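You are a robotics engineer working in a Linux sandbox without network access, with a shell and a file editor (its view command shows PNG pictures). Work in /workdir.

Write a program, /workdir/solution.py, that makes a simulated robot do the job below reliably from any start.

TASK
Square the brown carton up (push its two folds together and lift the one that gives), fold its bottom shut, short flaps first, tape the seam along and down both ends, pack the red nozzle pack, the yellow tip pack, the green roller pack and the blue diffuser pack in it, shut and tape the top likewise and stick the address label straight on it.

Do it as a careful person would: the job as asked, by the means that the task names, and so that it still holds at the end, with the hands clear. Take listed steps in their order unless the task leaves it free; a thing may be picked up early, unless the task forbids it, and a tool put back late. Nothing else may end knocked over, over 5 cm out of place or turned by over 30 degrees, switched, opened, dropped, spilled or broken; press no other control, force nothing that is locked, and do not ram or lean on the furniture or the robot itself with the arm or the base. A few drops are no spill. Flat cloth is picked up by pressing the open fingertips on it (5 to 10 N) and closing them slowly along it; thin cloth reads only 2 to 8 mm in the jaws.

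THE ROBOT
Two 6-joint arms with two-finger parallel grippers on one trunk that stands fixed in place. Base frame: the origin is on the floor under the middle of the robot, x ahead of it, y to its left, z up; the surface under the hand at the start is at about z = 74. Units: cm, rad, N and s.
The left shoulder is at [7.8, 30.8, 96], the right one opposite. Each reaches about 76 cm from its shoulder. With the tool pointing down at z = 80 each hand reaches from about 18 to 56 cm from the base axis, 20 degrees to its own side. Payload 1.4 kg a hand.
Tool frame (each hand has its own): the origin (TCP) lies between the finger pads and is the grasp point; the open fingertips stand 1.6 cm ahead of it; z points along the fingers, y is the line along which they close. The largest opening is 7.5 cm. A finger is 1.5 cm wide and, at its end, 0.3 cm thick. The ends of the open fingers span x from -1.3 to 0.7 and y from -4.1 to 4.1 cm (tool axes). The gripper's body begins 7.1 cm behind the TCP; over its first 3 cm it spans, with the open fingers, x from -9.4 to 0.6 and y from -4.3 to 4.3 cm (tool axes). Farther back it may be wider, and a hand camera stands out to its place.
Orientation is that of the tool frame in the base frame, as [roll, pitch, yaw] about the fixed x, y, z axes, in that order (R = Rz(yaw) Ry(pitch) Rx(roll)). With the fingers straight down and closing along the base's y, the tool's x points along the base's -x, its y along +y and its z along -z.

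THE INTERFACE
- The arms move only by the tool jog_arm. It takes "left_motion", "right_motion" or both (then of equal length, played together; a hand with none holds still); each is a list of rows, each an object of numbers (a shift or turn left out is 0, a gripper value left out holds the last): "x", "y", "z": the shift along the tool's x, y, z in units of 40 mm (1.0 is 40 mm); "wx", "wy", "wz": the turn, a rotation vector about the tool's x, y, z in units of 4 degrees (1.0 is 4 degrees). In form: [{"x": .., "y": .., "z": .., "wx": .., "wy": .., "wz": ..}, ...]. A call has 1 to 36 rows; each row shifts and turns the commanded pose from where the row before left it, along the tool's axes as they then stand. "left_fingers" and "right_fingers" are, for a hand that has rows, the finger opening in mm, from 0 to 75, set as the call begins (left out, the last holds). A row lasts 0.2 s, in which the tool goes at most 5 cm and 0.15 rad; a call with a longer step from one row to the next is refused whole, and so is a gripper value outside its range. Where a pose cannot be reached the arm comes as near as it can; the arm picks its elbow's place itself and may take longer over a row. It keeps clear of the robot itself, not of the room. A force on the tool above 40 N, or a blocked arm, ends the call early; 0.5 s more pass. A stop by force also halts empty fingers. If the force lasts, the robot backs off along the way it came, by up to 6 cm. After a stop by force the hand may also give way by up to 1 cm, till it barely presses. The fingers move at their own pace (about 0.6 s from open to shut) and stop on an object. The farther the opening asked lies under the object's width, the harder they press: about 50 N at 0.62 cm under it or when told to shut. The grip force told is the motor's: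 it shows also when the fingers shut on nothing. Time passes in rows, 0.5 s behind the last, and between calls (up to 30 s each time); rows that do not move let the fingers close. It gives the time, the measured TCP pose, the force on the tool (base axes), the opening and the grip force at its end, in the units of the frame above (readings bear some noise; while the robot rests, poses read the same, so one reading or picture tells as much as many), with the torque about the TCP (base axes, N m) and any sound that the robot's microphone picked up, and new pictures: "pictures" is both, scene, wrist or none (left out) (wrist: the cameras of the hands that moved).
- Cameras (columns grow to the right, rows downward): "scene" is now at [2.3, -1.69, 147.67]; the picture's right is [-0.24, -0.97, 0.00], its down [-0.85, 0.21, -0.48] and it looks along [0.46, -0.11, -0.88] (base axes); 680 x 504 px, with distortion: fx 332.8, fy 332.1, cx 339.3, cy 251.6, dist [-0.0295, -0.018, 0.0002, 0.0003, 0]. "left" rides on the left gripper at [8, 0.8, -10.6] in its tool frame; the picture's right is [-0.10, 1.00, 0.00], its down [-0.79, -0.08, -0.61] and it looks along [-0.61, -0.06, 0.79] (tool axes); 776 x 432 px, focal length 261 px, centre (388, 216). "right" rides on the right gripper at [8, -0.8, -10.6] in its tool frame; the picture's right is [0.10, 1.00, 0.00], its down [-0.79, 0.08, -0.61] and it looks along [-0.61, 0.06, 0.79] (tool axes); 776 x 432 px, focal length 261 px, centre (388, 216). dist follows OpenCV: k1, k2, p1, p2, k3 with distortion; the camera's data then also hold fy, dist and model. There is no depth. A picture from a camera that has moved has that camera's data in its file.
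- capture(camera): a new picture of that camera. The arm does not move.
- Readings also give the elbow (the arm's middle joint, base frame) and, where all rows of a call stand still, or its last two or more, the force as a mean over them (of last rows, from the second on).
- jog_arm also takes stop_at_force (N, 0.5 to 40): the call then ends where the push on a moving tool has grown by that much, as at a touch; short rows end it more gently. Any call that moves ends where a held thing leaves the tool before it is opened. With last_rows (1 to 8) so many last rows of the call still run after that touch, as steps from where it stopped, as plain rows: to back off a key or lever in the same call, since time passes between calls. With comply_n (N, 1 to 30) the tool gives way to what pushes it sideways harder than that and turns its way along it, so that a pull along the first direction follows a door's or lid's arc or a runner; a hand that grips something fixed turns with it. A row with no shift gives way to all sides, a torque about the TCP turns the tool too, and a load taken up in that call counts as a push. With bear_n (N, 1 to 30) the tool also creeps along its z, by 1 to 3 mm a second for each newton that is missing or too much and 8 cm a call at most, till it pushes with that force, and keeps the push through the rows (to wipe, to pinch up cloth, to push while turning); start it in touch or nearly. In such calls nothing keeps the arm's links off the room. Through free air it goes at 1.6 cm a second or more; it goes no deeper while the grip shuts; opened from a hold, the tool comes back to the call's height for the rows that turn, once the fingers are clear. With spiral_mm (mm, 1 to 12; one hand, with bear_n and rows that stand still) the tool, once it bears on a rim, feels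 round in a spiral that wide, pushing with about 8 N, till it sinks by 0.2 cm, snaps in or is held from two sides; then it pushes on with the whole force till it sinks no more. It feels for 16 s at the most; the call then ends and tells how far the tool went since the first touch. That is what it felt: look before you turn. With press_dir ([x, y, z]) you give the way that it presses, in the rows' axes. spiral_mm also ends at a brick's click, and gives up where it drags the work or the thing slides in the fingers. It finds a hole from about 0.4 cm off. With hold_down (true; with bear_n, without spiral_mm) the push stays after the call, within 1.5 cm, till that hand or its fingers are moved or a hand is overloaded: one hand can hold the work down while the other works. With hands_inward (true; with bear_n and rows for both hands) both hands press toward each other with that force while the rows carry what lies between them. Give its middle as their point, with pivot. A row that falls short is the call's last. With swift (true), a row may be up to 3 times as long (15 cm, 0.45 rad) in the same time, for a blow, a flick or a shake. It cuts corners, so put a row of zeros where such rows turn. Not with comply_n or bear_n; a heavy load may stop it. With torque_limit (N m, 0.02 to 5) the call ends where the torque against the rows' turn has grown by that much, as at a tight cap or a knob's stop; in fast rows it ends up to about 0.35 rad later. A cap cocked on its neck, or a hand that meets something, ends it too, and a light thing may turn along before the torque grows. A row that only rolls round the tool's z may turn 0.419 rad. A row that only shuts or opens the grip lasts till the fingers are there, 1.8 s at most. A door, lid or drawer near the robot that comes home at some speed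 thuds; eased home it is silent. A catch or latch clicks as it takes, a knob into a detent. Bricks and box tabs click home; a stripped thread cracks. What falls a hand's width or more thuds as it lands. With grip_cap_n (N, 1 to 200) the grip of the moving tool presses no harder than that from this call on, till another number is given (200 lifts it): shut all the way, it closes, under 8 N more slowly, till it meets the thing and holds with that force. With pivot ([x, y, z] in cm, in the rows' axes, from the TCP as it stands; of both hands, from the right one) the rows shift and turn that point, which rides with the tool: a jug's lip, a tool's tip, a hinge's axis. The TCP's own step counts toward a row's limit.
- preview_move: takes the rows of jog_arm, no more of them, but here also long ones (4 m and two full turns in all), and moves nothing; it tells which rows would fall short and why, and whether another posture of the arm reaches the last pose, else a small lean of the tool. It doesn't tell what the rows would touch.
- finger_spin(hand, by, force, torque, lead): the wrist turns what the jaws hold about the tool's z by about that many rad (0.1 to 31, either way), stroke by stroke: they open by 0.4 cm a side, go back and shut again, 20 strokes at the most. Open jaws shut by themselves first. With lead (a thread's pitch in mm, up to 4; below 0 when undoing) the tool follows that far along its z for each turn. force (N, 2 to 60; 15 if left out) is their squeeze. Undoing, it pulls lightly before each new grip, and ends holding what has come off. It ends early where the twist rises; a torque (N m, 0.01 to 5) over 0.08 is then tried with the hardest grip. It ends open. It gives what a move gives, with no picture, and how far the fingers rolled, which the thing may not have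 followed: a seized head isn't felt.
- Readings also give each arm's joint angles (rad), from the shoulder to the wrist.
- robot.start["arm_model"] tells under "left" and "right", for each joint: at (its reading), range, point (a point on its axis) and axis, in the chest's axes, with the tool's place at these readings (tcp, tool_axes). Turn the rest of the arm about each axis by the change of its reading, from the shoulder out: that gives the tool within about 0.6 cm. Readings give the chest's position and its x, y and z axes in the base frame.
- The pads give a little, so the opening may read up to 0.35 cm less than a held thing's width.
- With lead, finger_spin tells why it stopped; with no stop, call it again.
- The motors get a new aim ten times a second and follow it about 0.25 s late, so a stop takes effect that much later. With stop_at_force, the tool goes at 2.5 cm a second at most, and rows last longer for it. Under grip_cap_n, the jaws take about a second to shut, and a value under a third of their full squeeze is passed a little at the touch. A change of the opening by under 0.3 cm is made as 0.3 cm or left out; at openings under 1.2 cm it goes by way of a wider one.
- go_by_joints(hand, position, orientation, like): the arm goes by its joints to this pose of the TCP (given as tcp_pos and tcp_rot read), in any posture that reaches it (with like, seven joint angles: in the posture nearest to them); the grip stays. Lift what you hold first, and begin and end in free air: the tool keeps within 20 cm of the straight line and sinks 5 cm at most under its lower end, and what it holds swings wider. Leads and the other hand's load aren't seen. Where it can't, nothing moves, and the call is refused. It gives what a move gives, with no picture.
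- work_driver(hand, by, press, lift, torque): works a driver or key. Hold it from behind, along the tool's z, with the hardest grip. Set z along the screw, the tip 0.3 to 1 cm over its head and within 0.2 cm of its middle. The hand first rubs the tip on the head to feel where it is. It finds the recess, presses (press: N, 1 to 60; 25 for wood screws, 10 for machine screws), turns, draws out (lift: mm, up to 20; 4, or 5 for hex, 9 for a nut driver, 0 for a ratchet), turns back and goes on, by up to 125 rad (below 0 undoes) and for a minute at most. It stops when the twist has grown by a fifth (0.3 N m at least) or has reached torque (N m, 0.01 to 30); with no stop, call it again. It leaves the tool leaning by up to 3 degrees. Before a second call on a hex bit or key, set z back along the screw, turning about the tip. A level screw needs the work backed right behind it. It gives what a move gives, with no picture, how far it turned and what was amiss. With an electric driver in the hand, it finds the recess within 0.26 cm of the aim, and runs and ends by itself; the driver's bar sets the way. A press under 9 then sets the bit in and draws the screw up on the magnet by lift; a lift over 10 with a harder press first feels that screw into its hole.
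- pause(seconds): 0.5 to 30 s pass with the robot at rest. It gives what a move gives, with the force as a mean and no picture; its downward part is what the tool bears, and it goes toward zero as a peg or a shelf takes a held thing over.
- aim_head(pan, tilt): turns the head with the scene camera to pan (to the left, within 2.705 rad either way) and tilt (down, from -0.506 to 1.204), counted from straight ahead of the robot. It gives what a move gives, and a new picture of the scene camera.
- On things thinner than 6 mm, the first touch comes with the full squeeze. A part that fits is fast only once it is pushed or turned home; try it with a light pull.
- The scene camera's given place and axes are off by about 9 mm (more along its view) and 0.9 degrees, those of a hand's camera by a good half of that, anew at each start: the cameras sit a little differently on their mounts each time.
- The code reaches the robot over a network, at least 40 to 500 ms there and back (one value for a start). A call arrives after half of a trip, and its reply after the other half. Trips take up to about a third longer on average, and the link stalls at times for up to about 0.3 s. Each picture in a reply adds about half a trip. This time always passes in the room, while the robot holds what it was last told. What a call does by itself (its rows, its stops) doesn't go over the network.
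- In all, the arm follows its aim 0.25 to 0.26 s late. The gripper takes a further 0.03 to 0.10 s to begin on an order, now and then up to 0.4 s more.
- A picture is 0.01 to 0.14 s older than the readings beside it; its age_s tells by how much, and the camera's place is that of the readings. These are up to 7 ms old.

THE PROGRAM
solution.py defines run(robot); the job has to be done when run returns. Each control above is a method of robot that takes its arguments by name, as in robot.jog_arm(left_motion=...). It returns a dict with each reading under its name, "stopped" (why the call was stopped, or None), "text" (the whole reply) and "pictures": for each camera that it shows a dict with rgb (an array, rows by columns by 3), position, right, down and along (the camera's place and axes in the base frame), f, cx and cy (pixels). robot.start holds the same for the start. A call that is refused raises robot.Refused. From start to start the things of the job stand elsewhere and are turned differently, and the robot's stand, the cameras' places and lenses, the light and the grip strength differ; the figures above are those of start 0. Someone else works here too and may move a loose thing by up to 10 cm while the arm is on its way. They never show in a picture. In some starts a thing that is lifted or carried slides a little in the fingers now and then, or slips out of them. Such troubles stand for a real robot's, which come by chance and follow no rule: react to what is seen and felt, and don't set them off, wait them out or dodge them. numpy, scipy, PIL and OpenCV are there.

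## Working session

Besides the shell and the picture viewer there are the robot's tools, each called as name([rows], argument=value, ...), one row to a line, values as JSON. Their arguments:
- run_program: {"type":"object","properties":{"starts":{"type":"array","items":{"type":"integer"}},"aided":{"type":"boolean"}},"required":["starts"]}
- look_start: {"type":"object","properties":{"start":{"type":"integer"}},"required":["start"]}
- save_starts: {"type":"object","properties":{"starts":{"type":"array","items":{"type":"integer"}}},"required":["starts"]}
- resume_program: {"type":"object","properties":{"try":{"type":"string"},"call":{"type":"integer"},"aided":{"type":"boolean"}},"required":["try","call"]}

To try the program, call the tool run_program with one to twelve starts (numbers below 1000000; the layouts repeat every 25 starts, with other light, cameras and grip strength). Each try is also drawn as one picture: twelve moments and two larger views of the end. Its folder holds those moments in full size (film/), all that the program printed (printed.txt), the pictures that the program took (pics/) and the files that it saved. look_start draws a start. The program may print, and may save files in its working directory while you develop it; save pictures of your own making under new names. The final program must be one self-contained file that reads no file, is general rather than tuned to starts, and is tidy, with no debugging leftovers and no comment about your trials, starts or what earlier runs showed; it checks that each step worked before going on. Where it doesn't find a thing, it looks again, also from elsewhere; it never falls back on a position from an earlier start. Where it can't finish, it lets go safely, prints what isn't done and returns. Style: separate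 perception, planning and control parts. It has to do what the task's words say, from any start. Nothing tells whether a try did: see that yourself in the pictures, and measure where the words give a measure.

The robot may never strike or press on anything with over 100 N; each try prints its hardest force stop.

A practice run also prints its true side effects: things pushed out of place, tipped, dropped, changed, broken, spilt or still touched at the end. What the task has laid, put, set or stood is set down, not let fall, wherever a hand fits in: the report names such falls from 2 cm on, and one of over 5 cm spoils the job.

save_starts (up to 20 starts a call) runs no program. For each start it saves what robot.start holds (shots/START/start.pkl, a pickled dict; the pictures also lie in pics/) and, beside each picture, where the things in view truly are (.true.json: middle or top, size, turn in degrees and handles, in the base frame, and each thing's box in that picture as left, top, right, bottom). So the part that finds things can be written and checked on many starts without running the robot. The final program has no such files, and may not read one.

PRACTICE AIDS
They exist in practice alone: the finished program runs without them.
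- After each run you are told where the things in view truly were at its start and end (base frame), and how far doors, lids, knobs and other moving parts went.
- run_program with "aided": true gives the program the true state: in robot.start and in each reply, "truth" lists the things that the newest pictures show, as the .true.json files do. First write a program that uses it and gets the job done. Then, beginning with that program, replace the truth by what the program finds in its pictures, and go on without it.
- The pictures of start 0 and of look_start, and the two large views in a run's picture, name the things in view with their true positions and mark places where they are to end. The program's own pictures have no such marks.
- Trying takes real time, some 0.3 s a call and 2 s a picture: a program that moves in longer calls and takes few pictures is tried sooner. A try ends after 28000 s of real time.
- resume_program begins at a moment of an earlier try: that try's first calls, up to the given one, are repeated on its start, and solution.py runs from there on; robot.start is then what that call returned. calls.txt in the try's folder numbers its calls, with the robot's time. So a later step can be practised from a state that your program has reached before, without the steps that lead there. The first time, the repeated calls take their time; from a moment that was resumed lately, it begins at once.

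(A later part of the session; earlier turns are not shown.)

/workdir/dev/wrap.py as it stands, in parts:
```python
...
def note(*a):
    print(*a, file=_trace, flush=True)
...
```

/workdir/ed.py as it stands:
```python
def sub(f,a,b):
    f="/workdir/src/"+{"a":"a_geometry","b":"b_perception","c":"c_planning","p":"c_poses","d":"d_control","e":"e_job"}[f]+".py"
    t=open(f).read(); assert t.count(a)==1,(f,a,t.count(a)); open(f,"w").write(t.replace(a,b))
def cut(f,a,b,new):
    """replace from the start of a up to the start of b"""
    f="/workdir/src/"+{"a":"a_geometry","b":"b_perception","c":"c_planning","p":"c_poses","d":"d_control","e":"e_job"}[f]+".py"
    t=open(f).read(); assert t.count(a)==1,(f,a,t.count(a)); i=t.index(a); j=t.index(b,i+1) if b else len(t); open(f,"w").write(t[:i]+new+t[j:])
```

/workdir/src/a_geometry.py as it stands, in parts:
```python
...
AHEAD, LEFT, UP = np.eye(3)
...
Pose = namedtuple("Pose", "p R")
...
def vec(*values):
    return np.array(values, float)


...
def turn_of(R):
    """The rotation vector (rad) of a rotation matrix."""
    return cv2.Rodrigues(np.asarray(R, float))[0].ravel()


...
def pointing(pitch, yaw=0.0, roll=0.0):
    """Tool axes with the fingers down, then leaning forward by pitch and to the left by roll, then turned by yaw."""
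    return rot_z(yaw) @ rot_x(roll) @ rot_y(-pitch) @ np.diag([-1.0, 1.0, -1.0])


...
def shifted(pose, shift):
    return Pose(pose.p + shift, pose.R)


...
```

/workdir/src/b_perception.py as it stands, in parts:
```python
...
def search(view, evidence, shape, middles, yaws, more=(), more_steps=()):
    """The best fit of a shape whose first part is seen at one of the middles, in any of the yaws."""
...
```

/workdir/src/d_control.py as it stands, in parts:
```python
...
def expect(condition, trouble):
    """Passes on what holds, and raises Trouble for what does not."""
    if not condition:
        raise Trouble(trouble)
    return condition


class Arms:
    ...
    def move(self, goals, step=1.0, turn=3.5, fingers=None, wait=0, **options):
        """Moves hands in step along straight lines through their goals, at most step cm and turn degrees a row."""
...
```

```bash
cd /workdir; python3 - <<'E'
from ed import sub
sub('c','@functools.lru_cache(maxsize=64)\ndef together','def together')
sub('c','@@def hand_balls','@functools.lru_cache(maxsize=64)\ndef hand_balls')
E
grep -n "^def \|^class \|^# ---" src/c_poses.py | tr '\n' ';' | cut -c1-3500; echo; awk '/^def pincer_poses/,/^def gun_fitness/' src/c_poses.py
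```

```text
3:# --- The flat carton ---;10:def press_pose(side, frame, press, height=0.0, force=None):;16:def plan_press(side, frames, points, blocks, table, touched=()):;29:def plan_pull(pack, blocks, table):;43:def sweep(start, goal, count=5):;47:def plan_drag(start, goal, blocks, table):;64:def bracing_pose(carton, point, angle=0.0, force=np.zeros(3)):;71:def fork_pose(carton, point, force=np.zeros(3)):;76:def fold_arc(angle, radius=SHORT_WALL):;81:def plan_squaring_place(carton, station, blocks, table, bother):;101:# --- Carrying the open tube, which a squeeze would shear, by one of its long bottom flaps ---;111:def tube_frame(place, roll):;117:def nip_pose(frame, nip, bend=0.0, lift=None, back=0.0):;124:def plan_carrying(start, end, lying, blocks):;149:# --- Squeezing the box between two fingertips; a frame then stands for the point between them ---;157:def squeeze_pose(side, frame, hold, gap=0.0, force=0.0):;165:def plan_holds(frames, holds, carton, blocks, least=0.0):;178:def plan_shift(box, goal, form, blocks):;189:def plan_roll(start, end, ahead, carton, blocks):;211:# --- The flaps ---;216:def flap_tip(flap, top, angle, radius, back=0.0):;221:def contact_pose(side, box, point, axes, force):;226:def flap_axes(flap, angle):;230:def pincer_poses(box, top, angle, force=0.0):;236:def braced_poses(box, flap, top, angle, effort=0.0, back=(0.0, 0.0)):;247:def folding_fitness(box, top, flaps, blocks):;252:def straddle_pose(box, height, force=0.0):;258:# --- The packs ---;271:def pick_pose(pack, pick, height=0.0):;276:def picks_of(pack, overhang, skews=(0,)):;283:def pick_fitness(side, pack, pick, blocks):;287:def plan_pick(name, pack, blocks, least=0.0):;294:def plan_set_aside(side, name, pack, blocks, needed, table, standing, margin):;313:def packing_way(box, slot):;322:def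 plan_station(blocks, table):;334:def room_needed(station):;339:# --- The tape gun ---;352:def gun_grasp_pose(gun, height=0.0):;356:def carrying(pose):;361:def gun_fitness(gun, blocks):;371:def towing_pose(gun, tow, height=0.0):;375:def turned_about(frame, point, angle):;380:def gun_sweep(start, goal):;386:def plan_tow(gun, places, suits, cost, blocks, table):;413:def plan_tow_ready(gun, blocks, table):;421:def plan_tow_home(gun, home, blocks, table):;427:def taping_pose(box, at, lean, roller=GUN_ROLLER, force=None):;439:def taping_course(box, top):;446:def plan_hold_down(box, top, blocks):;459:def plan_taping_place(station, top, blocks, table):;478:# --- The label ---;485:def label_pose(label, pinch, along, height=0.0):;491:def laying_pose(box, pinch, back, height, turn=0.0):;497:def plan_label(label, box, blocks, table):;523:def plan_dab(box, blocks):;

def pincer_poses(box, top, angle, force=0.0):
    """Both hands, each on its short flap."""
    return {flap.side: contact_pose(flap.side, box, flap_tip(flap, top, angle, 6.0), flap_axes(flap, angle),
                                    -force * (flap.out * cos(angle) + UP * sin(angle))) for flap in SHORT_FLAPS}


def braced_poses(box, flap, top, angle, effort=0.0, back=(0.0, 0.0)):
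    """One hand on a flap and the other against the opposite wall; each may stand back from there."""
    opposite, aside = FLAPS[FLAPS.index(flap) ^ 1], LEFT * 2.0 * (flap in LONG_FLAPS)
    way = np.interp(angle, (0, 15, 75, 90), (10, 15, 68, 88))
    force = effort * np.interp(angle, (0, 15, 30, 45), (2.5, 4.8, 6.0, 6.6))
    tip = flap_tip(flap, top, angle, np.interp(angle, (45, 90), (5.7, 5.2)), back[0]) + aside
    wall = opposite.out * (flap.half + 0.8 + back[1]) + UP * (top + flap.rise - 1.8) + aside
    return {flap.side: contact_pose(flap.side, box, tip, flap_axes(flap, angle), -force * (flap.out * cos(way) + UP * sin(way))),
            opposite.side: contact_pose(opposite.side, box, wall, flap_axes(opposite, 0), force * flap.out * cos(way))}


def folding_fitness(box, top, flaps, blocks):
    steps = [braced_poses(box, flap, top, *step) for flap in flaps for step in ((0, 0, (2.5, 2.5)), (45, 1), (90, 1.5))]
    return min(fitness(side, poses, hand_balls(side, 0.0), blocks) for side, poses in together(steps).items())


def straddle_pose(box, height, force=0.0):
    """The open left hand with one fingertip on each long flap."""
    point = spot(box, 0, 3.0, height)
    return bearing("left", placing(point, box.R @ pointing(40, -90)), (point, -UP * force))


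# --- The packs ---

# Where a pack goes in the box: the hand's place across and along, its lean and pitch, and how far off its middle the pack is held.
Slot = namedtuple("Slot", "across along lean pitch overhang")
SLOTS = {"red": Slot(-2.7, -1.8, -7, 12, 2.4), "yellow": Slot(3.6, -6.0, 12, 34, -1.2),
         "green": Slot(-2.9, -6.2, -7, 34, -0.6), "blue": Slot(4.0, -1.8, 12, 12, 2.0)}
GRIP_HEIGHT, BOX_FLOOR, HOVER = 2.4, 0.7, 5.0

# How a pack is taken: the hand's azimuth as seen from the pack, its pitch, how far off its middle the pack is held, and
# by how much the jaws turn the pack as they shut.
Pick = namedtuple("Pick", "azimuth pitch overhang skew", defaults=[0])


def pick_pose(pack, pick, height=0.0):
    way = pack.R @ rot_z(pick.azimuth + pick.skew)
    return Pose(pack.p + way @ vec(pick.overhang, 0, GRIP_HEIGHT + height), way @ pointing(pick.pitch))


def picks_of(pack, overhang, skews=(0,)):
    length, width, _ = pack.size
    overhang = float(np.clip(overhang, 1.5 - length / 2, length / 2 - 1.5))
    return [Pick(azimuth, pitch, overhang, skew) for azimuth in range(0, 360, 90 if length < 5.5 else 180)
            for pitch in (6, 12, 20, 27, 34, 40, 45) for skew in skews if (width + 2 * sin(abs(skew))) / cos(skew) < 6.5]


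def pick_fitness(side, pack, pick, blocks):
    return fitness(side, [pick_pose(pack, pick), pick_pose(pack, pick, HOVER)], hand_balls(side, FULL_OPENING), blocks)


def plan_pick(name, pack, blocks, least=0.0):
    """How the left hand takes a pack so that it will lie level in its slot, or None."""
    slot = SLOTS[name]
    picks = [pick for pick in picks_of(pack, slot.overhang) if abs(pick.pitch - slot.pitch) <= 22]
    return best_of(picks, lambda pick: pick_fitness("left", pack, pick, blocks) - least, lambda pick: 0.006 * abs(pick.pitch - slot.pitch))


def plan_set_aside(side, name, pack, blocks, needed, table, standing, margin):
    """A pick and a free place for a pack, outside the needed room, from which the left hand can pack it later; or None."""
    def rate(option):
        pick, place = option
        solid, straight = pack_block(place), pick._replace(skew=0)
        if not within(table, corners(solid), margin) or reach_margin(side, pick_pose(place, straight)) < 0.02:
            return -1.0
        room = min(gap_between(solid, needed) + 2.8 - margin, gap_between(solid, blocks) - margin)
        if room < 0 or not plan_pick(name, place, [*blocks, *standing], 0.04):
            return -1.0
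        return min(0.08 + room / 25, usable[pick], pick_fitness(side, place, straight, blocks))

    usable = {pick: pick_fitness(side, pack, pick, blocks) - 0.02 for pick in picks_of(pack, 0.0, (0, 14, -14, 27, -27, 38, -38))}
    picks = sorted((pick for pick in usable if usable[pick] > 0), key=lambda pick: 0.002 * abs(pick.pitch - 25) + 0.005 * abs(pick.skew) - usable[pick])
    options = [(pick, Pack(*on_table(x, y, azimuth - pick.azimuth), pack.size)) for pick in picks[:3] for azimuth in (-90, -45, 0, 45)
               for x in np.arange(26.0, 66.0, 2.5) for y in np.arange(-10.0, 45.0, 2.5)]
    return best_of(options, rate, lambda option: 0.0012 * norm(option[1].p - vec(42, 38, TABLE)) + 0.003 * abs(option[0].skew))


def packing_way(box, slot):
    """The left hand's poses from above the open box down to a slot."""
    def at(across, along, height, lean, pitch):
        return Pose(spot(box, across, along, height), box.R @ rot_y(-lean) @ pointing(pitch, -90))
    low = BOX_FLOOR + GRIP_HEIGHT
    return [at(0, -5.6, 22.0, 6, 38), at(0, -6.1, 11.5, 3, 36), at(slot.across, slot.along - 0.2, low + 3.5, slot.lean, slot.pitch),
            at(slot.across, slot.along, low, slot.lean, slot.pitch)]


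def plan_station(blocks, table):
    """Where the box stands while it is packed and its short flaps are folded."""
    def rate(box):
        packing = [pose for slot in SLOTS.values() for pose in packing_way(box, slot)]
        return min(0.06 + edge_distance(table, corners(box_block(box, 0))) / 25, 0.04 + gap_between(block_on(box, (26, 24, 1)), blocks) / 25,
                   0.04 + fitness("left", packing, hand_balls("left", 0.0), blocks),
                   *(0.04 + folding_fitness(box, top, SHORT_FLAPS, blocks) for top in (BOTTOM_UP, UPRIGHT)))

    places = [on_table(x, y, 0) for x in range(34, 52) for y in range(-9, 6)]
    return best_of(places, rate, lambda box: 0.004 * norm(box.p - vec(42.5, -3.5, TABLE)))


def room_needed(station):
    """The room that the box and the hands take at the station, with what the box hides behind it."""
    return [block_on(station, (80.0, 60.0, 10.0), x=22.0, y=-12.0)]


# --- The tape gun ---

GUN_GRASP = Pose(vec(-5.8, -1.75, -0.8), pointing(-12, 180))
GUN_MIDDLE, GUN_WEIGHT = vec(2.2, -1.0, 0.0), 5.0
GUN_BALLS = np.array([(3.75 + 3 * cos(a), 0.85 + 3 * sin(a), 0, 3.0) for a in range(0, 360, 60)] + [(11.5, -2.8, 0, 2.8)]
                     + [(14.15, -5.05, z, 1.3) for z in (-1.7, 1.7)] + [(x, -1.75, 0, 1.6) for x in (-14, -11, -8)], float)
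GUN_IN_HAND = np.column_stack([(GUN_BALLS[:, :3] - GUN_GRASP.p) @ GUN_GRASP.R, GUN_BALLS[:, 3]])
WALL = HALF_LENGTH + ROLLER_RADIUS

# Where the roller waits behind the box to be looked at: along the seam, above the box's top, and the gun's lean.
LINING_UP = (-17.5, -2.0, -3)


def gun_grasp_pose(gun, height=0.0):
    return Pose(spot(gun, *(GUN_GRASP.p + UP * (GUN_HEIGHT + height))), gun.R @ GUN_GRASP.R)


def carrying(pose):
    """The command under which the right hand stands at a pose with the gun's weight in it."""
    return bearing("right", pose, (spot(pose, *(GUN_MIDDLE - GUN_GRASP.p) @ GUN_GRASP.R), UP * GUN_WEIGHT))


def gun_fitness(gun, blocks):
```

```bash
cd /workdir; grep -n "class Flap" -A22 src/a_geometry.py; awk '/^def find_roller\(/,/^def shows_inside/' src/b_perception.py; cat dev/t_strip.py; cat dev/wrap.py
```

```text
def find_roller(view, gun):
    """The gun in the hand, near a pose; the first two values tell how far its roller is off along x and y."""
    strip = np.vstack([cylinder(GUN_ROLLER, ROLLER_RADIUS, TAPE_WIDTH / 2), [(7.5, -2.2, z) for z in (-2.4, 2.4)]])
    parts = strip, cylinder(GUN_ROLL, ROLL_RADIUS, TAPE_WIDTH / 2), corners(GUN_HANDLE)

    def shape(values):
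        turned = rot_x(values[2]) @ rot_y(values[3]) @ gun.R
        return [spot(gun, *GUN_ROLLER) + vec(*values[:2], 0) + (part - GUN_ROLLER) @ turned.T for part in parts]

    guesses = [(x, y, 0, 0) for x in (-2, 0, 2) for y in (-2, 0, 2)]
    return fit_outline(view, view.evidence("gun"), shape, guesses, (0.8, 0.8, 3.0, 3.0), 1.5)


def find_roller_end(view, box, place):
    """The roller on the box's top, near a place in the box's frame, by its black end; the values tell how far it is off."""
    disc = cylinder(np.zeros(3), 0.7, 0.0)[:18:2] @ rot_y(90).T
    offsets = np.array([(x, y, 0.0) for x in np.arange(-2.5, 2.55, 0.1) for y in np.arange(-1.6, 1.7, 0.2)])
    black = np.clip(-view.tones[2] - 0.6, 0, 1) * (view.tones[1] < 0.6)
    on, beyond = (view.sample(black, box.p + (place + offsets[:, None] + disc - AHEAD * out) @ box.R.T).mean(axis=1) for out in (2.8, 3.8))
    contrast = on - beyond - 0.03 * np.linalg.norm(offsets, axis=1)
    return Fit(offsets[contrast.argmax()], beyond[contrast.argmax()], on[contrast.argmax()])


def top_face(view, solid):
    """What the top of a box shows: its "open" inside, a "taped" seam or "plain" card."""
    _, strength, light = view.tones
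    lines = np.array([[solid.centre + solid.R @ (solid.half * (x, y, 1)) for y in np.linspace(-0.7, 0.7, 15)] for x in np.linspace(-0.7, 0.7, 15)])
    if np.median(view.sample(light, lines)) < -0.25:
        return "open"
    strips = np.median(view.sample(strength, lines), axis=1)
    return "taped" if np.sort(strips[3:-3])[-3] > 1.3 * np.median(strips) else "plain"


def taped_share(view, box, top):
    """How much of the seam shows tape on both of its sides, and how far (cm) the tape runs down the end that faces the robot."""
    _, strength, _ = view.tones

    def stronger(points, beside):
        return view.sample(strength, np.array(points)) > 1.3 * np.median(view.sample(strength, np.array(beside)))

    along = np.arange(-10.5, 10.6, 0.5)
    seam = stronger([[spot(box, x, y, top) for y in along] for x in (-0.8, 0.8)], [[spot(box, x, y, top) for y in along] for x in (-6, 6)])
    down = np.arange(0.5, 7.1, 0.5)
    end = stronger([[spot(box, 0, HALF_LENGTH, top - z) for z in down]], [[spot(box, x, HALF_LENGTH, top - z) for z in down] for x in (-5.5, 5.5)])
    return seam.all(axis=0).mean(), 0.5 * end.sum()


def find_stuck_label(view, box):
    """The label on the box's top; the values are its place and yaw."""
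    def shape(values):
        return [label_shape(values)[0] + UP * (UPRIGHT - FEEDER_HEIGHT)]

    white = cv2.morphologyEx(view.coloured("white"), cv2.MORPH_CLOSE, np.ones((5, 5)))
    guesses = [(*spot(box, x, y, 0)[:2], yaw_of(box.R) - 90 + turn) for x in (-2, 0, 2) for y in (-3, 0, 3) for turn in (-20, 0, 20)]
    return fit_outline(view, (2 * white - 1).astype(np.float32), shape, guesses, (0.7, 0.7, 4.0), 2.0)


class Bench:
    """Where the things were last seen. Packs that are not yet in the box are loose; those on the table have a place."""

    def __init__(self):
        self.table = self.label = self.gun = self.carton = None
        self.form, self.leaflet, self.packs, self.loose = FLAT, [], {}, list(PACKS)

    def solid(self):
        return self.form.solid(self.carton)

    def fixtures(self):
        return [*self.leaflet, feeder_block(self.label)]

    def blocks(self, *without):
        """The blocks that all things take, but for those named."""
        if self.carton is None:
            return [block((60.0, 0.0, TABLE + 5.0), 0.0, (80.0, 180.0, 10.0))]
        things = {"carton": [self.solid()], "gun": gun_blocks(self.gun) if self.gun else [],
                  **{name: [pack_block(pack)] for name, pack in self.packs.items()}}
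        return self.fixtures() + [part for name, parts in things.items() if name not in without for part in parts]
from lib2 import *
def find_roller_end(view, box, place):
    disc = cylinder(np.zeros(3), 0.7, 0.0)[:18:2] @ rot_y(90).T
    offsets = np.array([(x, y, 0.0) for x in np.arange(-2.5, 2.55, 0.1) for y in np.arange(-1.6, 1.7, 0.2)])
    on, *beyond = (view.sample(view.tones[2], box.p + (place + offsets[:, None] + disc - AHEAD * out) @ box.R.T).mean(axis=1) for out in (2.7, 3.8, 4.4, 5.0))
    contrast = np.min(beyond, axis=0) - on - 0.05 * np.linalg.norm(offsets, axis=1)
    return offsets[contrast.argmax()], contrast.max(), on[contrast.argmax()]
rng=np.random.default_rng(0)
for run in ('091_start0','091_start5','091_start7'):
    for n,ch,v,x,T in shots(run,'roll<tape_seam'):
        read,true=guns(x,T); box=true_box(T); place=box.R.T@(spot(true,*GUN_ROLLER)-box.p)
        if abs(place[0])>3 or place[2]<18.5 or abs(T['brown carton']['tilt']-90)>3: continue
        out=[]
        for k in range(5):
            d=vec(rng.uniform(-1.5,1.5),rng.uniform(-1,1),0); o,c,on=find_roller_end(v,box,place+d); out.append(((o+d)[0],(o+d)[1],c))
        out=np.array(out); print(run,n,place.round(1),'x',out[:,0].round(1),'y %.1f c %.2f on %.1f'%(out[:,1].mean(),out[:,2].min(),on))


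# ---------------------------------------------------------------- development wrapper
import pickle, sys, base64, traceback, time as _time
np.set_printoptions(precision=1, suppress=True, linewidth=200)
STOP_AFTER = None
RESUME = None
FORMS = {id(FLAT): ("FLAT",), id(LYING): ("LYING",)}
_KEEP = []
def _described(f):
    def g(*a):
        form = f(*a); _KEEP.append(form); FORMS[id(form)] = (f.__name__, a); return form
    return g
tube_form, standing_form, shut_form = _described(tube_form), _described(standing_form), _described(shut_form)
_trace = open("trace.txt", "w")
def note(*a):
    print(*a, file=_trace, flush=True)
def _chain():
    f, names = sys._getframe(2), []
    while f:
        n = f.f_code.co_name
        if n not in ("send", "<genexpr>", "<lambda>", "attempt", "run", "<module>", "call", "_attempt", "_w", "<listcomp>", "<dictcomp>") and "solution" in f.f_code.co_filename: names.append(n)
        f = f.f_back
    return "<".join(names[:4])
def _short(name):
    name = name.replace("brown carton", "C").replace("address ", "").replace("red tape ", "")
    if "flap" in name: w = name.split(); return w[1][0] + w[2][0].upper()
    if "left wall" in name: return "th"
    if "pack" in name: return name.split()[0]
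    return name
class Proxy:
    def __init__(s, robot):
        s.robot, s.start, s.Refused, s.n, s.T, s.log, s.pics, s.shown, s.cpu = robot, robot.start, robot.Refused, 0, {}, [], 0, {}, _time.process_time()
        s.arms = None; s.t = 0
    def __getattr__(s, name):
        def call(**k):
            cpu = _time.process_time() - s.cpu
            try: x = getattr(s.robot, name)(**k)
            except s.Refused as e:
                note("REFUSED", _chain(), e); raise
            s.cpu = _time.process_time()
            s.n += 1; s.t = x.get("time_s", s.t)
            line = "#%d %.0f %s%s" % (s.n, s.t, _chain(), " cpu%.0f" % cpu if cpu > 3 else "")
            if x.get("pictures"): s.pics += len(x["pictures"]); line += " PIC"
            for h in SIDES:
                if h + "_motion" in k:
                    line += " %s%s F%s g%.1f" % (h[0].upper(), np.array(x[h + "_tcp_pos"]), np.round(x[h + "_contact_force"]).astype(int), x[h + "_finger_gap"])
            if x.get("stopped"): line += " STOPPED " + str(x["stopped"])
            if "out of reach" in x.get("text", ""): line += " SHORT"
            if x.get("heard"): line += " HEARD " + str(x["heard"])
            for t in x.get("truth") or []:
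                key = _short(t["name"]); s.T[key] = t
                if "wall" in key or "inside" in key: continue
                v = np.array([t["now"] / 3.0]) if "now" in t else np.r_[np.array(t.get("centre", t.get("top"))) * 3, t.get("yaw", 0) / 2, t.get("tilt", 0) / 2]
                if key not in s.shown or np.abs(v - s.shown[key]).max() > 1:
                    s.shown[key] = v
                    line += " | %s=%s" % (key, "%.0f" % t["now"] if "now" in t else "%s,%.0f,t%.0f" % (np.array(t.get("centre", t.get("top"))), t.get("yaw", 0), t.get("tilt", 0)))
            note(re.sub(r"\[ +", "[", re.sub(r" +", " ", line)))
            s.log.append((s.n, name, _chain(), {k: v for k, v in x.items() if k != "pictures"}, s.arms and {h: tuple(a) for h, a in s.arms.aim.items()}))
            return x
        return call
def true_box(proxy):
    t = proxy.T["C"]; return np.array(t["centre"]), t["yaw"], t["tilt"]
def _frame(f): return "(%.1f,%.1f,%.0f)" % (f.p[0], f.p[1], yaw_of(f.R))
_expect = expect
def expect(c, t):
    if not c: note("TROUBLE", t, "@", sys._getframe(1).f_code.co_name, "<", sys._getframe(2).f_code.co_name)
    return _expect(c, t)
def _logged(name):
    f = globals()[name]
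    def _w(*a, **k):
        r = f(*a, **k)
        note("   ", name, k.get("name", a[1] if len(a) > 1 and isinstance(a[1], str) else ""), "%s misfit %.2f seen %.2f" % (_frame(r.values) + str(r.values.size) if isinstance(r.values, Pack) else r.values, r.misfit, r.seen) if isinstance(r, Fit) else r)
        return r
    globals()[name] = _w
for _n in ("find_carton", "find_flat_carton", "find_pack", "find_gun", "find_label", "find_pack_below", "find_roller", "taped_share", "find_stuck_label", "top_face", "find_roller_end", "shows_inside"):
    _logged(_n)
def _plain(x):
    if isinstance(x, Form): return ("@form", FORMS[id(x)])
    if isinstance(x, tuple) and hasattr(x, "_fields"): return ("@nt", type(x).__name__, [_plain(v) for v in x])
    if isinstance(x, np.ndarray): return ("@np", x.tolist(), x.shape)
    if isinstance(x, (list, tuple)): return ("@" + type(x).__name__, [_plain(v) for v in x])
    if isinstance(x, dict): return ("@dict", {k: _plain(v) for k, v in x.items()})
    if isinstance(x, np.generic): return x.item()
    return x
def _full(x):
    if not isinstance(x, tuple): return x
    if x[0] == "@form": return globals()[x[1][0]](*x[1][1]) if len(x[1]) > 1 else globals()[x[1][0]]
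    if x[0] == "@nt": return globals()[x[1]](*[_full(v) for v in x[2]])
    if x[0] == "@np": return np.array(x[1], float).reshape(x[2])
    if x[0] == "@dict": return {k: _full(v) for k, v in x[1].items()}
    return {"@list": list, "@tuple": tuple}[x[0]](_full(v) for v in x[1])
def _state(job):
    skip = ("arms", "eyes", "bench", "robot", "reply")
    return _plain({k: {a: b for a, b in vars(o).items() if a not in skip and not callable(b)} for k, o in (("job", job), ("arms", job.arms), ("eyes", job.eyes), ("bench", job.bench))})
def run(robot):
    proxy = Proxy(robot); job = Job(proxy); proxy.arms = job.arms
    steps, first, states = job.steps(), 0, {}
    if RESUME:
        first, proxy.n, state, reply = pickle.loads(base64.b64decode(RESUME))
        for k, o in (("job", job), ("arms", job.arms), ("eyes", job.eyes), ("bench", job.bench)): vars(o).update(_full(state)[k])
        job.arms.reply = reply
    result = "DONE"
    def keep(key, number):
        states[key] = (number, proxy.n, _state(job), {k: v for k, v in job.arms.reply.items() if k not in ("pictures", "truth")})
        pickle.dump(states, open("states.pkl", "wb"))
    attempt = job.attempt
    def _attempt(step, *a, **k):
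        keep("c%d" % proxy.n, -1); note("--- attempt", step.__name__, "at call", proxy.n); return attempt(step, *a, **k)
    job.attempt = _attempt; steps = job.steps(); job.keep = lambda: (keep("c%d" % proxy.n, -1), note("--- kept at call", proxy.n))
    if "experiment" in globals(): steps, first = [("experiment", lambda: experiment(job, proxy))], 0
    try:
        for number, (name, step) in list(enumerate(steps))[first:]:
            note("=== STEP", number, name, "at call", proxy.n)
            keep(number, number)
            if STOP_AFTER is not None and number > STOP_AFTER: result = "HALTED before " + name; break
            try: step()
            except Trouble as trouble:
                result = "FAILED %s: %s" % (name, trouble)
                with contextlib.suppress(Trouble): job.free_hands()
                break
            if name.startswith('finding'):
                b = job.bench
                note("    table", corners(b.table)[:, 0].min(), corners(b.table)[:, 1].max(), "leaflet", [l.centre for l in b.leaflet], "mount", job.eyes.mount * vec(10, 10, 10, 1000, 1000, 1000))
    except Exception:
        result = "CRASH " + traceback.format_exc()
    note(result); _trace.close()
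    pickle.dump(proxy.log, open("log.pkl", "wb"))
    troubles = [l.strip()[8:] for l in open("trace.txt") if l.startswith("TROUBLE")]
    print(result, "| %.0f s, %d calls, %d pics |" % (proxy.t, proxy.n, proxy.pics), troubles)
```

```bash
cd /workdir; sed -n 211,229p src/c_poses.py; sed -n 427,533p src/c_poses.py; grep -n "Flap\b\|FLAPS" src/a_geometry.py; awk '/^def bearing/,/^def finger_edge/' src/a_geometry.py | head -50; cat dev/drysim.py | head -80
```

```text
# --- The flaps ---

OVERFOLD = 143.0


def flap_tip(flap, top, angle, radius, back=0.0):
    """Where a fingertip lies on a flap that stands at an angle, in the box's frame."""
    return flap.out * (flap.half - radius * sin(angle) + 0.8 * cos(angle) + back) + UP * (top + flap.rise + radius * cos(angle) + 0.4 * sin(angle))


def contact_pose(side, box, point, axes, force):
    """The command under which a fingertip at a point exerts a force; all is given in the box's frame."""
    return bearing(side, placing(spot(box, *point), box.R @ axes), (spot(box, *point), box.R @ force))


def flap_axes(flap, angle):
    return pointing(np.interp(angle, (60, 130), (40 if flap in SHORT_FLAPS else 45, 24)), flap.azimuth)


def taping_pose(box, at, lean, roller=GUN_ROLLER, force=None):
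    """The right hand when the roller is at a point of the box's frame and the gun's handle leans ahead of it by an angle."""
    way = box.R @ LEFT
    down = -UP * cos(lean) - way * sin(lean)
    R = np.column_stack([down, np.cross(np.cross(UP, way), down), np.cross(UP, way)])
    point = spot(box, *at)
    pose = Pose(point + R @ (GUN_GRASP.p - roller), R @ GUN_GRASP.R)
    if force is None:
        return pose
    return bearing("right", pose, (point + R @ (GUN_MIDDLE - roller), UP * GUN_WEIGHT), (point, box.R @ vec(0, *force)))


def taping_course(box, top):
    """Some poses of the right hand along the tape's course: before the left hand lets go of the flaps, and after it."""
    first = (LINING_UP, (-WALL - 3.5, -5.5, -10), (-WALL - 1.5, 1.2, -10), (-4.0, 1.2, 0))
    second = ((8.0, 1.2, 52), (WALL, 0.0, 52), (WALL, -6.5, 52), (WALL, -6.5, 22), (WALL + 4.0, -5.5, 22))
    return [[taping_pose(box, (0, along, top + height), lean, force=(0, 0)) for along, height, lean in part] for part in (first, second)]


def plan_hold_down(box, top, blocks):
    """A pose of the shut left hand on the taped box that keeps farthest from the gun at the second end."""
    gun_hand = np.vstack([hand_balls("right", 2.6), GUN_IN_HAND])
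    gun_arm = np.vstack([arm_balls("right", pose, gun_hand) for pose in taping_course(box, top)[1]])

    def rate(pose):
        margin = fitness("left", [pose, shifted(pose, UP * 3)], hand_balls("left", 0.0), blocks)
        return margin if margin < 0.03 else min(margin, 0.03 + ball_clearance(arm_balls("left", pose, hand_balls("left", 0.0)), gun_arm) / 100)

    return best_of([placing(spot(box, 3.8, along, top), pointing(pitch, azimuth)) for along in (-3, -1, 1)
                    for pitch in (30, 40, 50) for azimuth in range(-115, -30, 15)], rate)


def plan_taping_place(station, top, blocks, table):
    """Where and how the box stands while its long flaps are folded and it is taped."""
    gun_hand = np.vstack([hand_balls("right", 2.6), GUN_IN_HAND])

    def rate(box):
        course = sum(taping_course(box, top), [])
        margin = min(reach_margin("right", *course), reach_margin("left", straddle_pose(box, top + 9.0), straddle_pose(box, top, 20)),
                     0.1 + edge_distance(table, corners(box_block(box, 0))) / 30)
        for pose in course if margin > 0 else ():
            margin = min(margin, (clearance(arm_balls("right", pose, gun_hand), blocks) - 1.0) / 15)
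        if margin <= 0:
            return margin
        swept = min(gap_between(box_block(frame, 1), blocks) for frame in sweep(station, box))
        return min(margin, swept / 15, 0.04 + folding_fitness(box, top, LONG_FLAPS, blocks))

    places = [on_table(x, y, yaw) for x in np.arange(35, 53, 1.5) for y in np.arange(-18, 8, 1.5) for yaw in (54, 58)]
    return best_of(places, rate, lambda box: 0.003 * norm(box.p - station.p + 3 * LEFT) + 0.002 * abs(yaw_of(box.R) - 57))


# --- The label ---

# How the label is held: the hand's azimuth as seen from the label, how steeply it dips, and the camera's side.
Pinch = namedtuple("Pinch", "swing dip camera")
LABEL_OVERLAP = 1.8


def label_pose(label, pinch, along, height=0.0):
    """The left hand with its fingertips that far onto the label."""
    tip = spot(label, along - LABEL_LENGTH / 2, 0, FEEDER_HEIGHT + height)
    return placing(tip, leaning(yaw_of(label.R) + pinch.swing, 90 - pinch.dip, pinch.camera))


def laying_pose(box, pinch, back, height, turn=0.0):
    """The left hand holding the label by its end over the box's top."""
    tip = spot(box, 0, LABEL_LENGTH / 2 - LABEL_OVERLAP + back, UPRIGHT + height)
    return placing(tip, leaning(yaw_of(box.R) - 90 + pinch.swing + turn, 90 - max(pinch.dip, 22), pinch.camera))


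def plan_label(label, box, blocks, table):
    """A place for the box, best where it stands, and a pinch with which the label can be taken and laid on it; or None."""
    def rate(option):
        place, pinch = option
        solid = box_block(place, UPRIGHT)
        taking = [label_pose(label, pinch, along, height) for along, height in ((LABEL_OVERLAP, 0), (-2.5, 0), (-6, 5))]
        laying = [laying_pose(place, pinch, back, height) for back, height in ((0, 1.2), (0, 7), (7, 3))]
        margin = min(reach_margin("left", *taking, *laying), 0.1 + edge_distance(table, corners(solid)) / 30)
        if margin < 0:
            return margin
        margin = min(margin, fitness("left", taking, hand_balls("left", 3.0), [solid], blocks),
                     fitness("left", laying, hand_balls("left", 0.0), blocks, [solid]) + 0.05, gap_between(solid, blocks) / 15)
        return margin if margin < 0 or place is box or holdable(*place.p[:2], yaw_of(place.R)) else -1.0

    @functools.lru_cache(maxsize=None)
    def holdable(*place):
        frame = on_table(*place)
        return plan_holds([shifted(frame, UP * shut_form(UPRIGHT).firm)] * 2, LEVEL_HOLDS, box_block(frame, UPRIGHT), blocks, 0.02)

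    pinches = [Pinch(*values) for values in itertools.product((0, -10, 10, -20, 20, -30, 30), (14, 20, 26), (1, -1))]
    places = [box] + [on_table(box.p[0] + x, y, yaw) for x in (-6, -3, 0) for y in range(-24, 13, 3) for yaw in (0, 15, 30, 45)]
    return best_of(list(itertools.product(places, pinches)), rate,
                   lambda option: 0.001 * (abs(option[1].swing) + 2 * abs(option[1].dip - 18)) + 0.002 * norm(option[0].p - box.p)
                   + 0.08 * (option[0] is not box))


def plan_dab(box, blocks):
    """The pose of the shut right hand that presses on a point of the label, as a function of that point and the force."""
    def pose(axes, across, along, height, force=0.0):
        point = spot(box, across, along, UPRIGHT + height)
        return bearing("right", placing(point, box.R @ pointing(*axes)), (point, -UP * force))

    def rate(axes):
        return 0.2 + fitness("right", [pose(axes, x, y, 0.0) for x in (-2.2, 2.2) for y in (-4.0, 4.0)], hand_balls("right", 0.0), blocks)

    axes = max(itertools.product((20, 30, 40, 50), (20, 0, -20, -40)), key=lambda axes: min(rate(axes), 0.3) - 0.001 * (axes[0] - axes[1]))
    return functools.partial(pose, axes)
270:Flap = namedtuple("Flap", "name side azimuth out half rise reach rest")
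271:SHORT_FLAPS = (Flap("left", "left", -90, LEFT, 11.15, -0.6, 7.4, 90.0), Flap("right", "right", 90, -LEFT, 11.15, -0.6, 7.4, 90.0))
272:LONG_FLAPS = (Flap("far", "left", -125, AHEAD, 7.7, -0.25, 11.0, 53.0), Flap("near", "right", 0, -AHEAD, 7.7, -0.25, 11.0, 53.0))
273:FLAPS = SHORT_FLAPS + LONG_FLAPS
def bearing(side, pose, *loads):
    """The command under which the soft arm stands at a pose while the hand exerts forces; a load is (point, force in N)."""
    q = solve_joints(side, pose)[0]
    places, axes, tool = arm_chain(side, q)
    torques = sum(np.einsum("ij,ij->i", np.cross((point - places) / 100.0, force), axes) for point, force in loads)
    moved = arm_chain(side, q + torques / JOINT_STIFFNESS)[2]
    return Pose(pose.p + moved.p - tool.p, moved.R @ tool.R.T @ pose.R)


def exerted(side, aim, pose, point):
    """The force (N) that a hand exerts at a point, told by how far its joints have given way; the wrist rubs least."""
    q = solve_joints(side, pose)[0]
    places, axes, _ = arm_chain(side, q)
    weights = vec(1, 1, 1, 8, 8, 8)
    levers = np.cross(axes, (point - places) / 100.0) * weights[:, None]
    return np.linalg.lstsq(levers, (solve_joints(side, aim)[0] - q) * JOINT_STIFFNESS * weights, rcond=None)[0]


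def yaw_of(R):
    return math.degrees(math.atan2(R[1, 0], R[0, 0]))


def azimuth_from(side, point):
    """The direction in which an arm stretches towards a point."""
    return math.degrees(math.atan2(point[1] - SHOULDER[side][1], point[0] - SHOULDER[side][0]))


def on_table(x, y, yaw):
    """A frame that lies on the table."""
    return Pose(vec(x, y, TABLE), rot_z(yaw))


def spot(frame, x, y, z):
    """A point given in a frame."""
    return frame.p + frame.R @ vec(x, y, z)


def block(centre, yaw, size):
    return Block(np.asarray(centre, float), rot_z(yaw), np.asarray(size, float) / 2)


def block_on(frame, size, x=0.0, y=0.0):
    """A block that stands on a frame's plane."""
    return Block(spot(frame, x, y, size[2] / 2), frame.R, np.asarray(size, float) / 2)


def corners(solid):
    return solid.centre + np.array(list(itertools.product((-1, 1), repeat=3))) * solid.half @ solid.R.T


# kinematic stand-in: follows the rows, things are where the job expects them
from layouts import *
for f in ('d_control','e_job'): exec(open(f'/workdir/src/{f}.py').read(),globals())
import lib
for k,v in list(globals().items()): setattr(lib,k,v)
class R:
    class Refused(Exception): pass
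    def __init__(s,n): s.start=pickle.load(open(f'/workdir/shots/{n}/start.pkl','rb')); s.x=dict(s.start); s.t=0; s.calls=0; s.pics=0
    def jog_arm(s,**k):
        s.x=dict(s.x,stopped=None,text='',heard='rip'); s.calls+=1; s.t+=0.75+0.2*max(len(k.get(h+'_motion',[])) for h in SIDES)
        for h in SIDES:
            p=np.array(s.x[h+'_tcp_pos'],float); Q=Rotation.from_euler('xyz',s.x[h+'_tcp_rot'])
            for r in k.get(h+'_motion',[]):
                assert 4*norm([r[a] for a in 'xyz'])<=5 and np.radians(4*norm([r['w'+a] for a in 'xyz']))<=0.15
                p=p+Q.apply([4*r[a] for a in 'xyz']); Q=Q*Rotation.from_rotvec(np.radians([4*r['w'+a] for a in 'xyz']))
            s.x[h+'_tcp_pos']=p.tolist(); s.x[h+'_tcp_rot']=Q.as_euler('xyz').tolist()
            if h+'_fingers' in k:
                g=k[h+'_fingers']/10
                if g==0 and 'grip_cap_n' in k:
                    f=sys._getframe()
                    while f and f.f_code.co_name not in('take_pack','take_gun','tow_gun'): f=f.f_back
                    if f: g=PACKS[f.f_locals['name']][1] if f.f_code.co_name=='take_pack' else 2.6
                s.x[h+'_finger_gap']=g
        return s.x
    def pause(s,seconds): s.t+=seconds; return s.x
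notes=[]
_move=Arms.move
def move(self,goals,*a,**k):
    for s,g in goals.items():
        m=min(solve_joints(s,p)[1] for p in (g if isinstance(g,list) else [g]))
        if m<-0.01: notes.append('%s:%s %.2f'%(sys._getframe(1).f_code.co_name,s[0],m))
    return _move(self,goals,*a,**k)
Arms.move=move
_expect=expect
def expect(c,t):
    if t in('the fold does not give','the box has not rolled') or 'gun has moved' in t or 'flap is not folded' in t: return True
    if not c: notes.append('!'+t+'@'+sys._getframe(2).f_code.co_name+'/'+sys._getframe(3).f_code.co_name)
    return _expect(c,t)
Roller.correct=lambda s,o:None
_go=Roller.go
def go(s,a,h,l,f=(0,0),learn=None):
    _go(s,a,h,l,f,(0,0,0)); s.at=vec(0,a+(1 if a==-WALL and h>s.top+1.2 else 0),h-(1.5 if a>13 else 0))
Roller.at=vec(0,0,0); Roller.go=go; Roller.place=lambda s:s.at
_tape=Job.tape
def tape(s,top): Roller.top=top; return _tape(s,top)
Job.tape=tape
def sim(n):
    L=layout(n); r=R(n); job=Job(r); b=job.bench; notes.clear(); g=globals()
    def look():
        job.park(); b.table=L['table']; b.leaflet=[L['leaflet']]; b.label=L['label']; job.gun_home=b.gun=L['gun']; b.carton=L['carton']; b.packs={k:Pack(*v,PACKS[k]) for k,v in L['packs'].items()}
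    def see_carton(form=None,near=None):
        r.pics+=1; b.form,b.carton=form or b.form,near or b.carton; return b.form.more
    def count(*a): r.pics+=1
    job.look_round=look; job.see_carton=see_carton; job.see_things=job.see_gun=count; job.see_pack_below=lambda side,name:count() or b.packs[name]
    class V:
        def evidence(*a): pass
    job.eyes.scene=lambda: count() or V()
    g['find_roller']=lambda *a:Fit(np.zeros(4),0,1); g['taped_share']=lambda *a:(1,5); g['find_label']=lambda *a:Fit(None,1,0); g['fit_outline']=lambda v,e,s,gs,*a:Fit(gs[0],0,1)
    g['top_face']=lambda *a:''; g['shows_inside']=lambda *a:True; job.eyes.hand=lambda s:count(); g['find_roller_end']=lambda *a:Fit(np.zeros(3),0,1); job.see_shut_box=lambda top:(count(),b.carton)
    g['find_stuck_label']=lambda v,box:Fit((0,0,yaw_of(box.R)),0,1)
    for m in ('put_pack','pull_pack','drag','tow_gun','squeeze_along','carry_tube'):
        def w(*a,m=m,f=getattr(job,m),**k):
            notes.append({'put_pack':lambda:job.held[0][0].upper()+job.held[1][0]+show(a[0]),'carry_tube':lambda:'carry'+str(a[0][1].p.round())+str(a[0][1].R[:,2].round(2)),'pull_pack':lambda:'pull-'+a[0],'drag':lambda:'drag'+show(a[0][-1]),'tow_gun':lambda:'tow'+show(a[0][0])+show(a[0][-1])+str(tuple(a[1])).replace(' ',''),'squeeze_along':lambda:('roll' if len(a[0])>6 else 'shift'+show(a[0][-1]))}[m]()); return f(*a,**k)
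        setattr(job,m,w)
    t=time.time(); res='OK'
    job.attempt=lambda step,*a,tries=0: step(*a)
    for name,step in job.steps():
        try: step()
        except Trouble as e: res='FAIL '+name; break
    print(n,res,'%.0fs %d calls %d pics cpu %.0f'%(r.t,r.calls,r.pics,time.time()-t),' '.join(notes),flush=True)
for n in (range(25) if len(sys.argv)<2 else map(int,sys.argv[1:])): sim(n)
```

```bash
cd /workdir; cat > /tmp/e2.py <<'E'
from ed import sub,cut
# --- re-anchoring
cut('d','''        short = re.search(r"out of reach''','''    def move(self, goals''','''        stopped, short = self.reply["stopped"], "out of reach" in self.reply["text"]
        for side, way in ways.items():
            self.aim[side] = self.anchor(side) if stopped or short else way[-1]
        expect(not stopped, f"a move was stopped: {stopped}")
        return not short

    def anchor(self, side):
        """Where a call has ended early, the robot's own aim is not known; a move by joints to where the hand stands sets it anew."""
        pose, joints = self.pose(side), list(self.reply[side + "_joint angles"])
        with contextlib.suppress(self.robot.Refused):
            self.reply = self.robot.go_by_joints(hand=side, position=list(self.reply[side + "_tcp_pos"]),
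                                                 orientation=list(self.reply[side + "_tcp_rot"]), like=joints)
        return pose

''')
E
python3 /tmp/e2.py; grep -n "re\.\(search\|match\)" src/*.py; head -30 src/a_geometry.py | grep import
cat > dev/x_anchor.py <<'E'

def experiment(job, px):
    arms = job.arms
    def show(tag):
        a, p = arms.aim["right"], arms.pose("right")
        note(tag, "aim", np.round(a.p, 2), "lag", np.round((p.p - a.p) * 10), np.round(np.degrees(turn_of(p.R @ a.R.T)) * 10), arms.reply["text"][:0])
    P = Pose(vec(32, -20, 98), pointing(10, 0))
    Q = Pose(vec(45, -45, 100), pointing(30, 30))
    def visit(tag):
        arms.move({"right": Q}, step=3); arms.move({"right": P}, step=3); show(tag)
    visit("plain")
    for k in range(2):
        t = px.t; arms.aim["right"] = arms.anchor("right"); note("anchor took", px.t - t, arms.reply["text"][:300].replace("\n", " ")); show("anchored"); visit("after anchor")
    try:
        arms.move({"right": Pose(vec(10, -20, 88), pointing(10, 0))}, step=1.5); show("over stand")
        arms.move({"right": Pose(vec(10, -20, 72), pointing(10, 0))}, step=1.0)
    except Trouble as e: note(e, arms.reply["text"][:300].replace("\n", " "))
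    show("after stop")
    arms.move({"right": shifted(arms.aim["right"], UP * 6)}); visit("after stop")
    global within_reach
    w, within_reach = within_reach, lambda s, p: p
    try: arms.move({"right": Pose(vec(95, -30, 100), pointing(30, 0))}, step=3)
    except Trouble as e: note(e)
    within_reach = w
    show("after short"); visit("after short")
E
./mkdev.py - - - dev/x_anchor.py
```

```text
import contextlib
import functools
import itertools
import math
import re
from collections import namedtuple
import cv2
import numpy as np
from scipy import optimize
from scipy.spatial.transform import Rotation
```

run_program(starts=[0], aided=true)

```text
start 0: the program ran to its end; ended at 46 s after 19 calls; force stops 0; side effects: none; picture: runs/092_start0/film.png
truly, at the start (base frame, cm): brown carton middle [43.6, -23.1, 74.2], turned -72.0 degrees; red nozzle pack middle [43.4, -3.7, 75.5], turned 99.0 degrees; brown carton inside top [39.4, -24.6, 81.8], turned -72.0 degrees; yellow tip pack middle [39.0, 8.3, 75.4], turned -92.0 degrees; green roller pack middle [61.9, 4.9, 75.6], turned 133.0 degrees; blue diffuser pack middle [54.4, 15.4, 75.5], turned 33.0 degrees; address label middle [73.7, -6.7, 81.5], turned -87.0 degrees; brown carton left bottom flap middle [34.4, -22.5, 74.8], turned to 0.0 degrees (shut 90.0, open 0.0); brown carton front bottom flap middle [35.2, -25.9, 74.2], turned to 0.0 degrees (shut 90.0, open 0.0); brown carton left wall middle [42.5, -19.8, 74.8], turned to 2.0 degrees (shut 90.0, open 0.0); brown carton back bottom flap middle [39.9, -40.2, 75.1], turned to 0.0 degrees (shut 90.0, open 0.0); brown carton left top flap middle [50.6, -17.1, 74.8], turned to 0.0 degrees (shut 90.0, open 0.0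); brown carton front top flap middle [52.0, -20.4, 74.2], turned to 0.0 degrees (shut 90.0, open 0.0); brown carton back wall middle [48.3, -37.4, 75.1], turned to 178.0 degrees (shut 90.0, open 0.0); brown carton back top flap middle [56.7, -34.6, 75.1], turned to 0.0 degrees (shut 90.0, open 0.0)
truly, at the end (base frame, cm): brown carton middle [43.6, -23.1, 74.2], turned -72.0 degrees; red nozzle pack middle [43.4, -3.7, 75.5], turned 99.0 degrees; brown carton inside top [39.4, -24.6, 81.8], turned -72.0 degrees; yellow tip pack middle [39.0, 8.3, 75.4], turned -92.0 degrees; green roller pack middle [61.9, 4.9, 75.6], turned 133.0 degrees; blue diffuser pack middle [54.4, 15.4, 75.5], turned 33.0 degrees; address label middle [73.7, -6.7, 81.5], turned -87.0 degrees; brown carton left bottom flap middle [34.4, -22.5, 74.8], turned to 0.0 degrees (shut 90.0, open 0.0); brown carton front bottom flap middle [35.2, -25.9, 74.2], turned to 0.0 degrees (shut 90.0, open 0.0); brown carton left wall middle [42.5, -19.8, 74.8], turned to 2.0 degrees (shut 90.0, open 0.0); brown carton left top flap middle [50.6, -17.1, 74.8], turned to 0.0 degrees (shut 90.0, open 0.0); brown carton front top flap middle [52.0, -20.4, 74.2], turned to 0.0 degrees (shut 90.0, open 0.0); brown carton back bottom flap middle [39.9, -40.2, 75.1], turned to 0.0 degrees (shut 90.0, open 0.0); brown carton back wall middle [48.3, -37.4, 75.1], turned to 178.0 degrees (shut 90.0, open 0.0); brown carton back top flap middle [56.7, -34.6, 75.1], turned to 0.0 degrees (shut 90.0, open 0.0)
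truly, parts that move: brown carton left bottom flap turns from 90 (shut) to 0 (open) degrees: 0 at the start, 0 to 0 on the way, 0 at the end; brown carton front bottom flap turns from 90 (shut) to 0 (open) degrees: 0 at the start, 0 to 0 on the way, 0 at the end; brown carton left wall turns from 90 (shut) to 0 (open) degrees: 2 at the start, 2 to 2 on the way, 2 at the end; brown carton back bottom flap turns from 90 (shut) to 0 (open) degrees: 0 at the start, 0 to 0 on the way, 0 at the end; brown carton left top flap turns from 90 (shut) to 0 (open) degrees: 0 at the start, 0 to 0 on the way, 0 at the end; brown carton front top flap turns from 90 (shut) to 0 (open) degrees: 0 at the start, 0 to 0 on the way, 0 at the end; brown carton back wall turns from 90 (shut) to 0 (open) degrees: 178 at the start, 178 to 178 on the way, 178 at the end; brown carton back top flap turns from 90 (shut) to 0 (open) degrees: 0 at the start, 0 to 0 on the way, 0 at the end
DONE | 46 s, 19 calls, 0 pics | []
```

```bash
cd /workdir; cut -c1-420 $(ls -d runs/* | tail -1)/trace.txt
```

```text
=== STEP 0 experiment at call 0
#1 3 move<visit<experiment R[44.9 -44.9 100. ] F[-3 2 -3] g7.5 | C=[43.6 -23.1 74.2],-72,t0 | red=[43.4 -3.7 75.5],99,t0 | yellow=[39. 8.3 75.4],-92,t0 | green=[61.9 4.9 75.6],133,t0 | blue=[54.4 15.4 75.5],33,t0 | label=[73.7 -6.7 81.5],-87,t0 | bB=0 | bT=0 | fB=0 | lB=0 | th=2 | fT=0 | gun=[64.2 -64.5 76.9],35,t0 | lT=0
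#2 6 move<visit<experiment R[32. -20. 98.1] F[0 0 0] g7.5
plain aim [ 32. -20.  98.] lag [-0.  0.  1.] [ 4. -2.  2.] 
#3 8 anchor<experiment
anchor took 1.0999999999999996 time_s: 7.5 left_tcp_pos: [29.01, 41.65, 95.38] left_tcp_rot: [3.131, -0.002, -3.14] left_contact_force: [-0.8, -0.6, -0.6] left_wrist_torque: [-0.01, 0.04, -0.01] left_finger_gap: 7.49 left_grasp_force: 0.0 left_joint angles: [-0.396, 0.101, 0.0, 1.824, 1.215, 1.581, -0.396] left_elbow: [10.29, 31.
anchored aim [ 32.  -20.   98.1] lag [-0.  0.  0.] [0. 0. 0.] 
#4 10 move<visit<experiment R[45.1 -45. 100.1] F[4 -2 2] g7.5
#5 14 move<visit<experiment R[32. -20. 98.2] F[1 -1 0] g7.5
after anchor aim [ 32. -20.  98.] lag [ 0. -0.  2.] [ 4. -2.  2.] 
#6 15 anchor<experiment
anchor took 1.0 time_s: 14.6 left_tcp_pos: [29.01, 41.65, 95.38] left_tcp_rot: [3.131, -0.002, -3.14] left_contact_force: [0.1, -0.7, 0.5] left_wrist_torque: [-0.01, 0.02, 0.01] left_finger_gap: 7.49 left_grasp_force: 0.1 left_joint angles: [-0.396, 0.101, 0.0, 1.824, 1.215, 1.581, -0.396] left_elbow: [10.29, 31.81
anchored aim [ 32.  -20.   98.2] lag [0. 0. 0.] [ 1.  0. -0.] 
#7 18 move<visit<experiment R[44.9 -45. 100.2] F[-5 3 -3] g7.5
#8 21 move<visit<experiment R[32.1 -20. 98.1] F[2 -1 0] g7.5
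after anchor aim [ 32. -20.  98.] lag [1. 0. 1.] [ 5. -3.  1.] 
#9 25 move<experiment R[13.4 -19.9 89.8] F[1 1 0] g7.5 SHORT
#10 26 anchor<move<experiment
over stand aim [ 13.4 -19.9  89.8] lag [-0.  0. -0.] [-0.  1.  1.] 
#11 27 move<experiment R[13.2 -19.8 89.4] F[1 0 0] g7.5 SHORT
#12 28 anchor<move<experiment
after stop aim [ 13.2 -19.8  89.4] lag [-0.  0.  0.] [ 1.  1. -2.] 
#13 30 move<experiment R[13.2 -19.9 95.2] F[0 -1 -2] g7.5
#14 34 move<visit<experiment R[45.1 -44.8 100. ] F[-4 2 -3] g7.5
#15 37 move<visit<experiment R[32.1 -20. 98. ] F[1 0 2] g7.5
after stop aim [ 32. -20.  98.] lag [ 1. -0.  0.] [ 1. -3. -1.] 
#16 39 move<experiment R[56.1 -23.2 99.2] F[-4 0 -2] g7.5 SHORT | label feeder=[76.3 -6.6 77.7],-87,t0
#17 40 anchor<move<experiment
after short aim [ 56.1 -23.2  99.2] lag [10.  2. -3.] [  3. -19.   1.] 
#18 43 move<visit<experiment R[45.2 -45.3 100.2] F[4 -2 2] g7.5
#19 46 move<visit<experiment R[32.1 -19.9 98.2] F[1 0 1] g7.5
after short aim [ 32. -20.  98.] lag [1. 1. 2.] [ 4. -4.  2.] 
DONE
```

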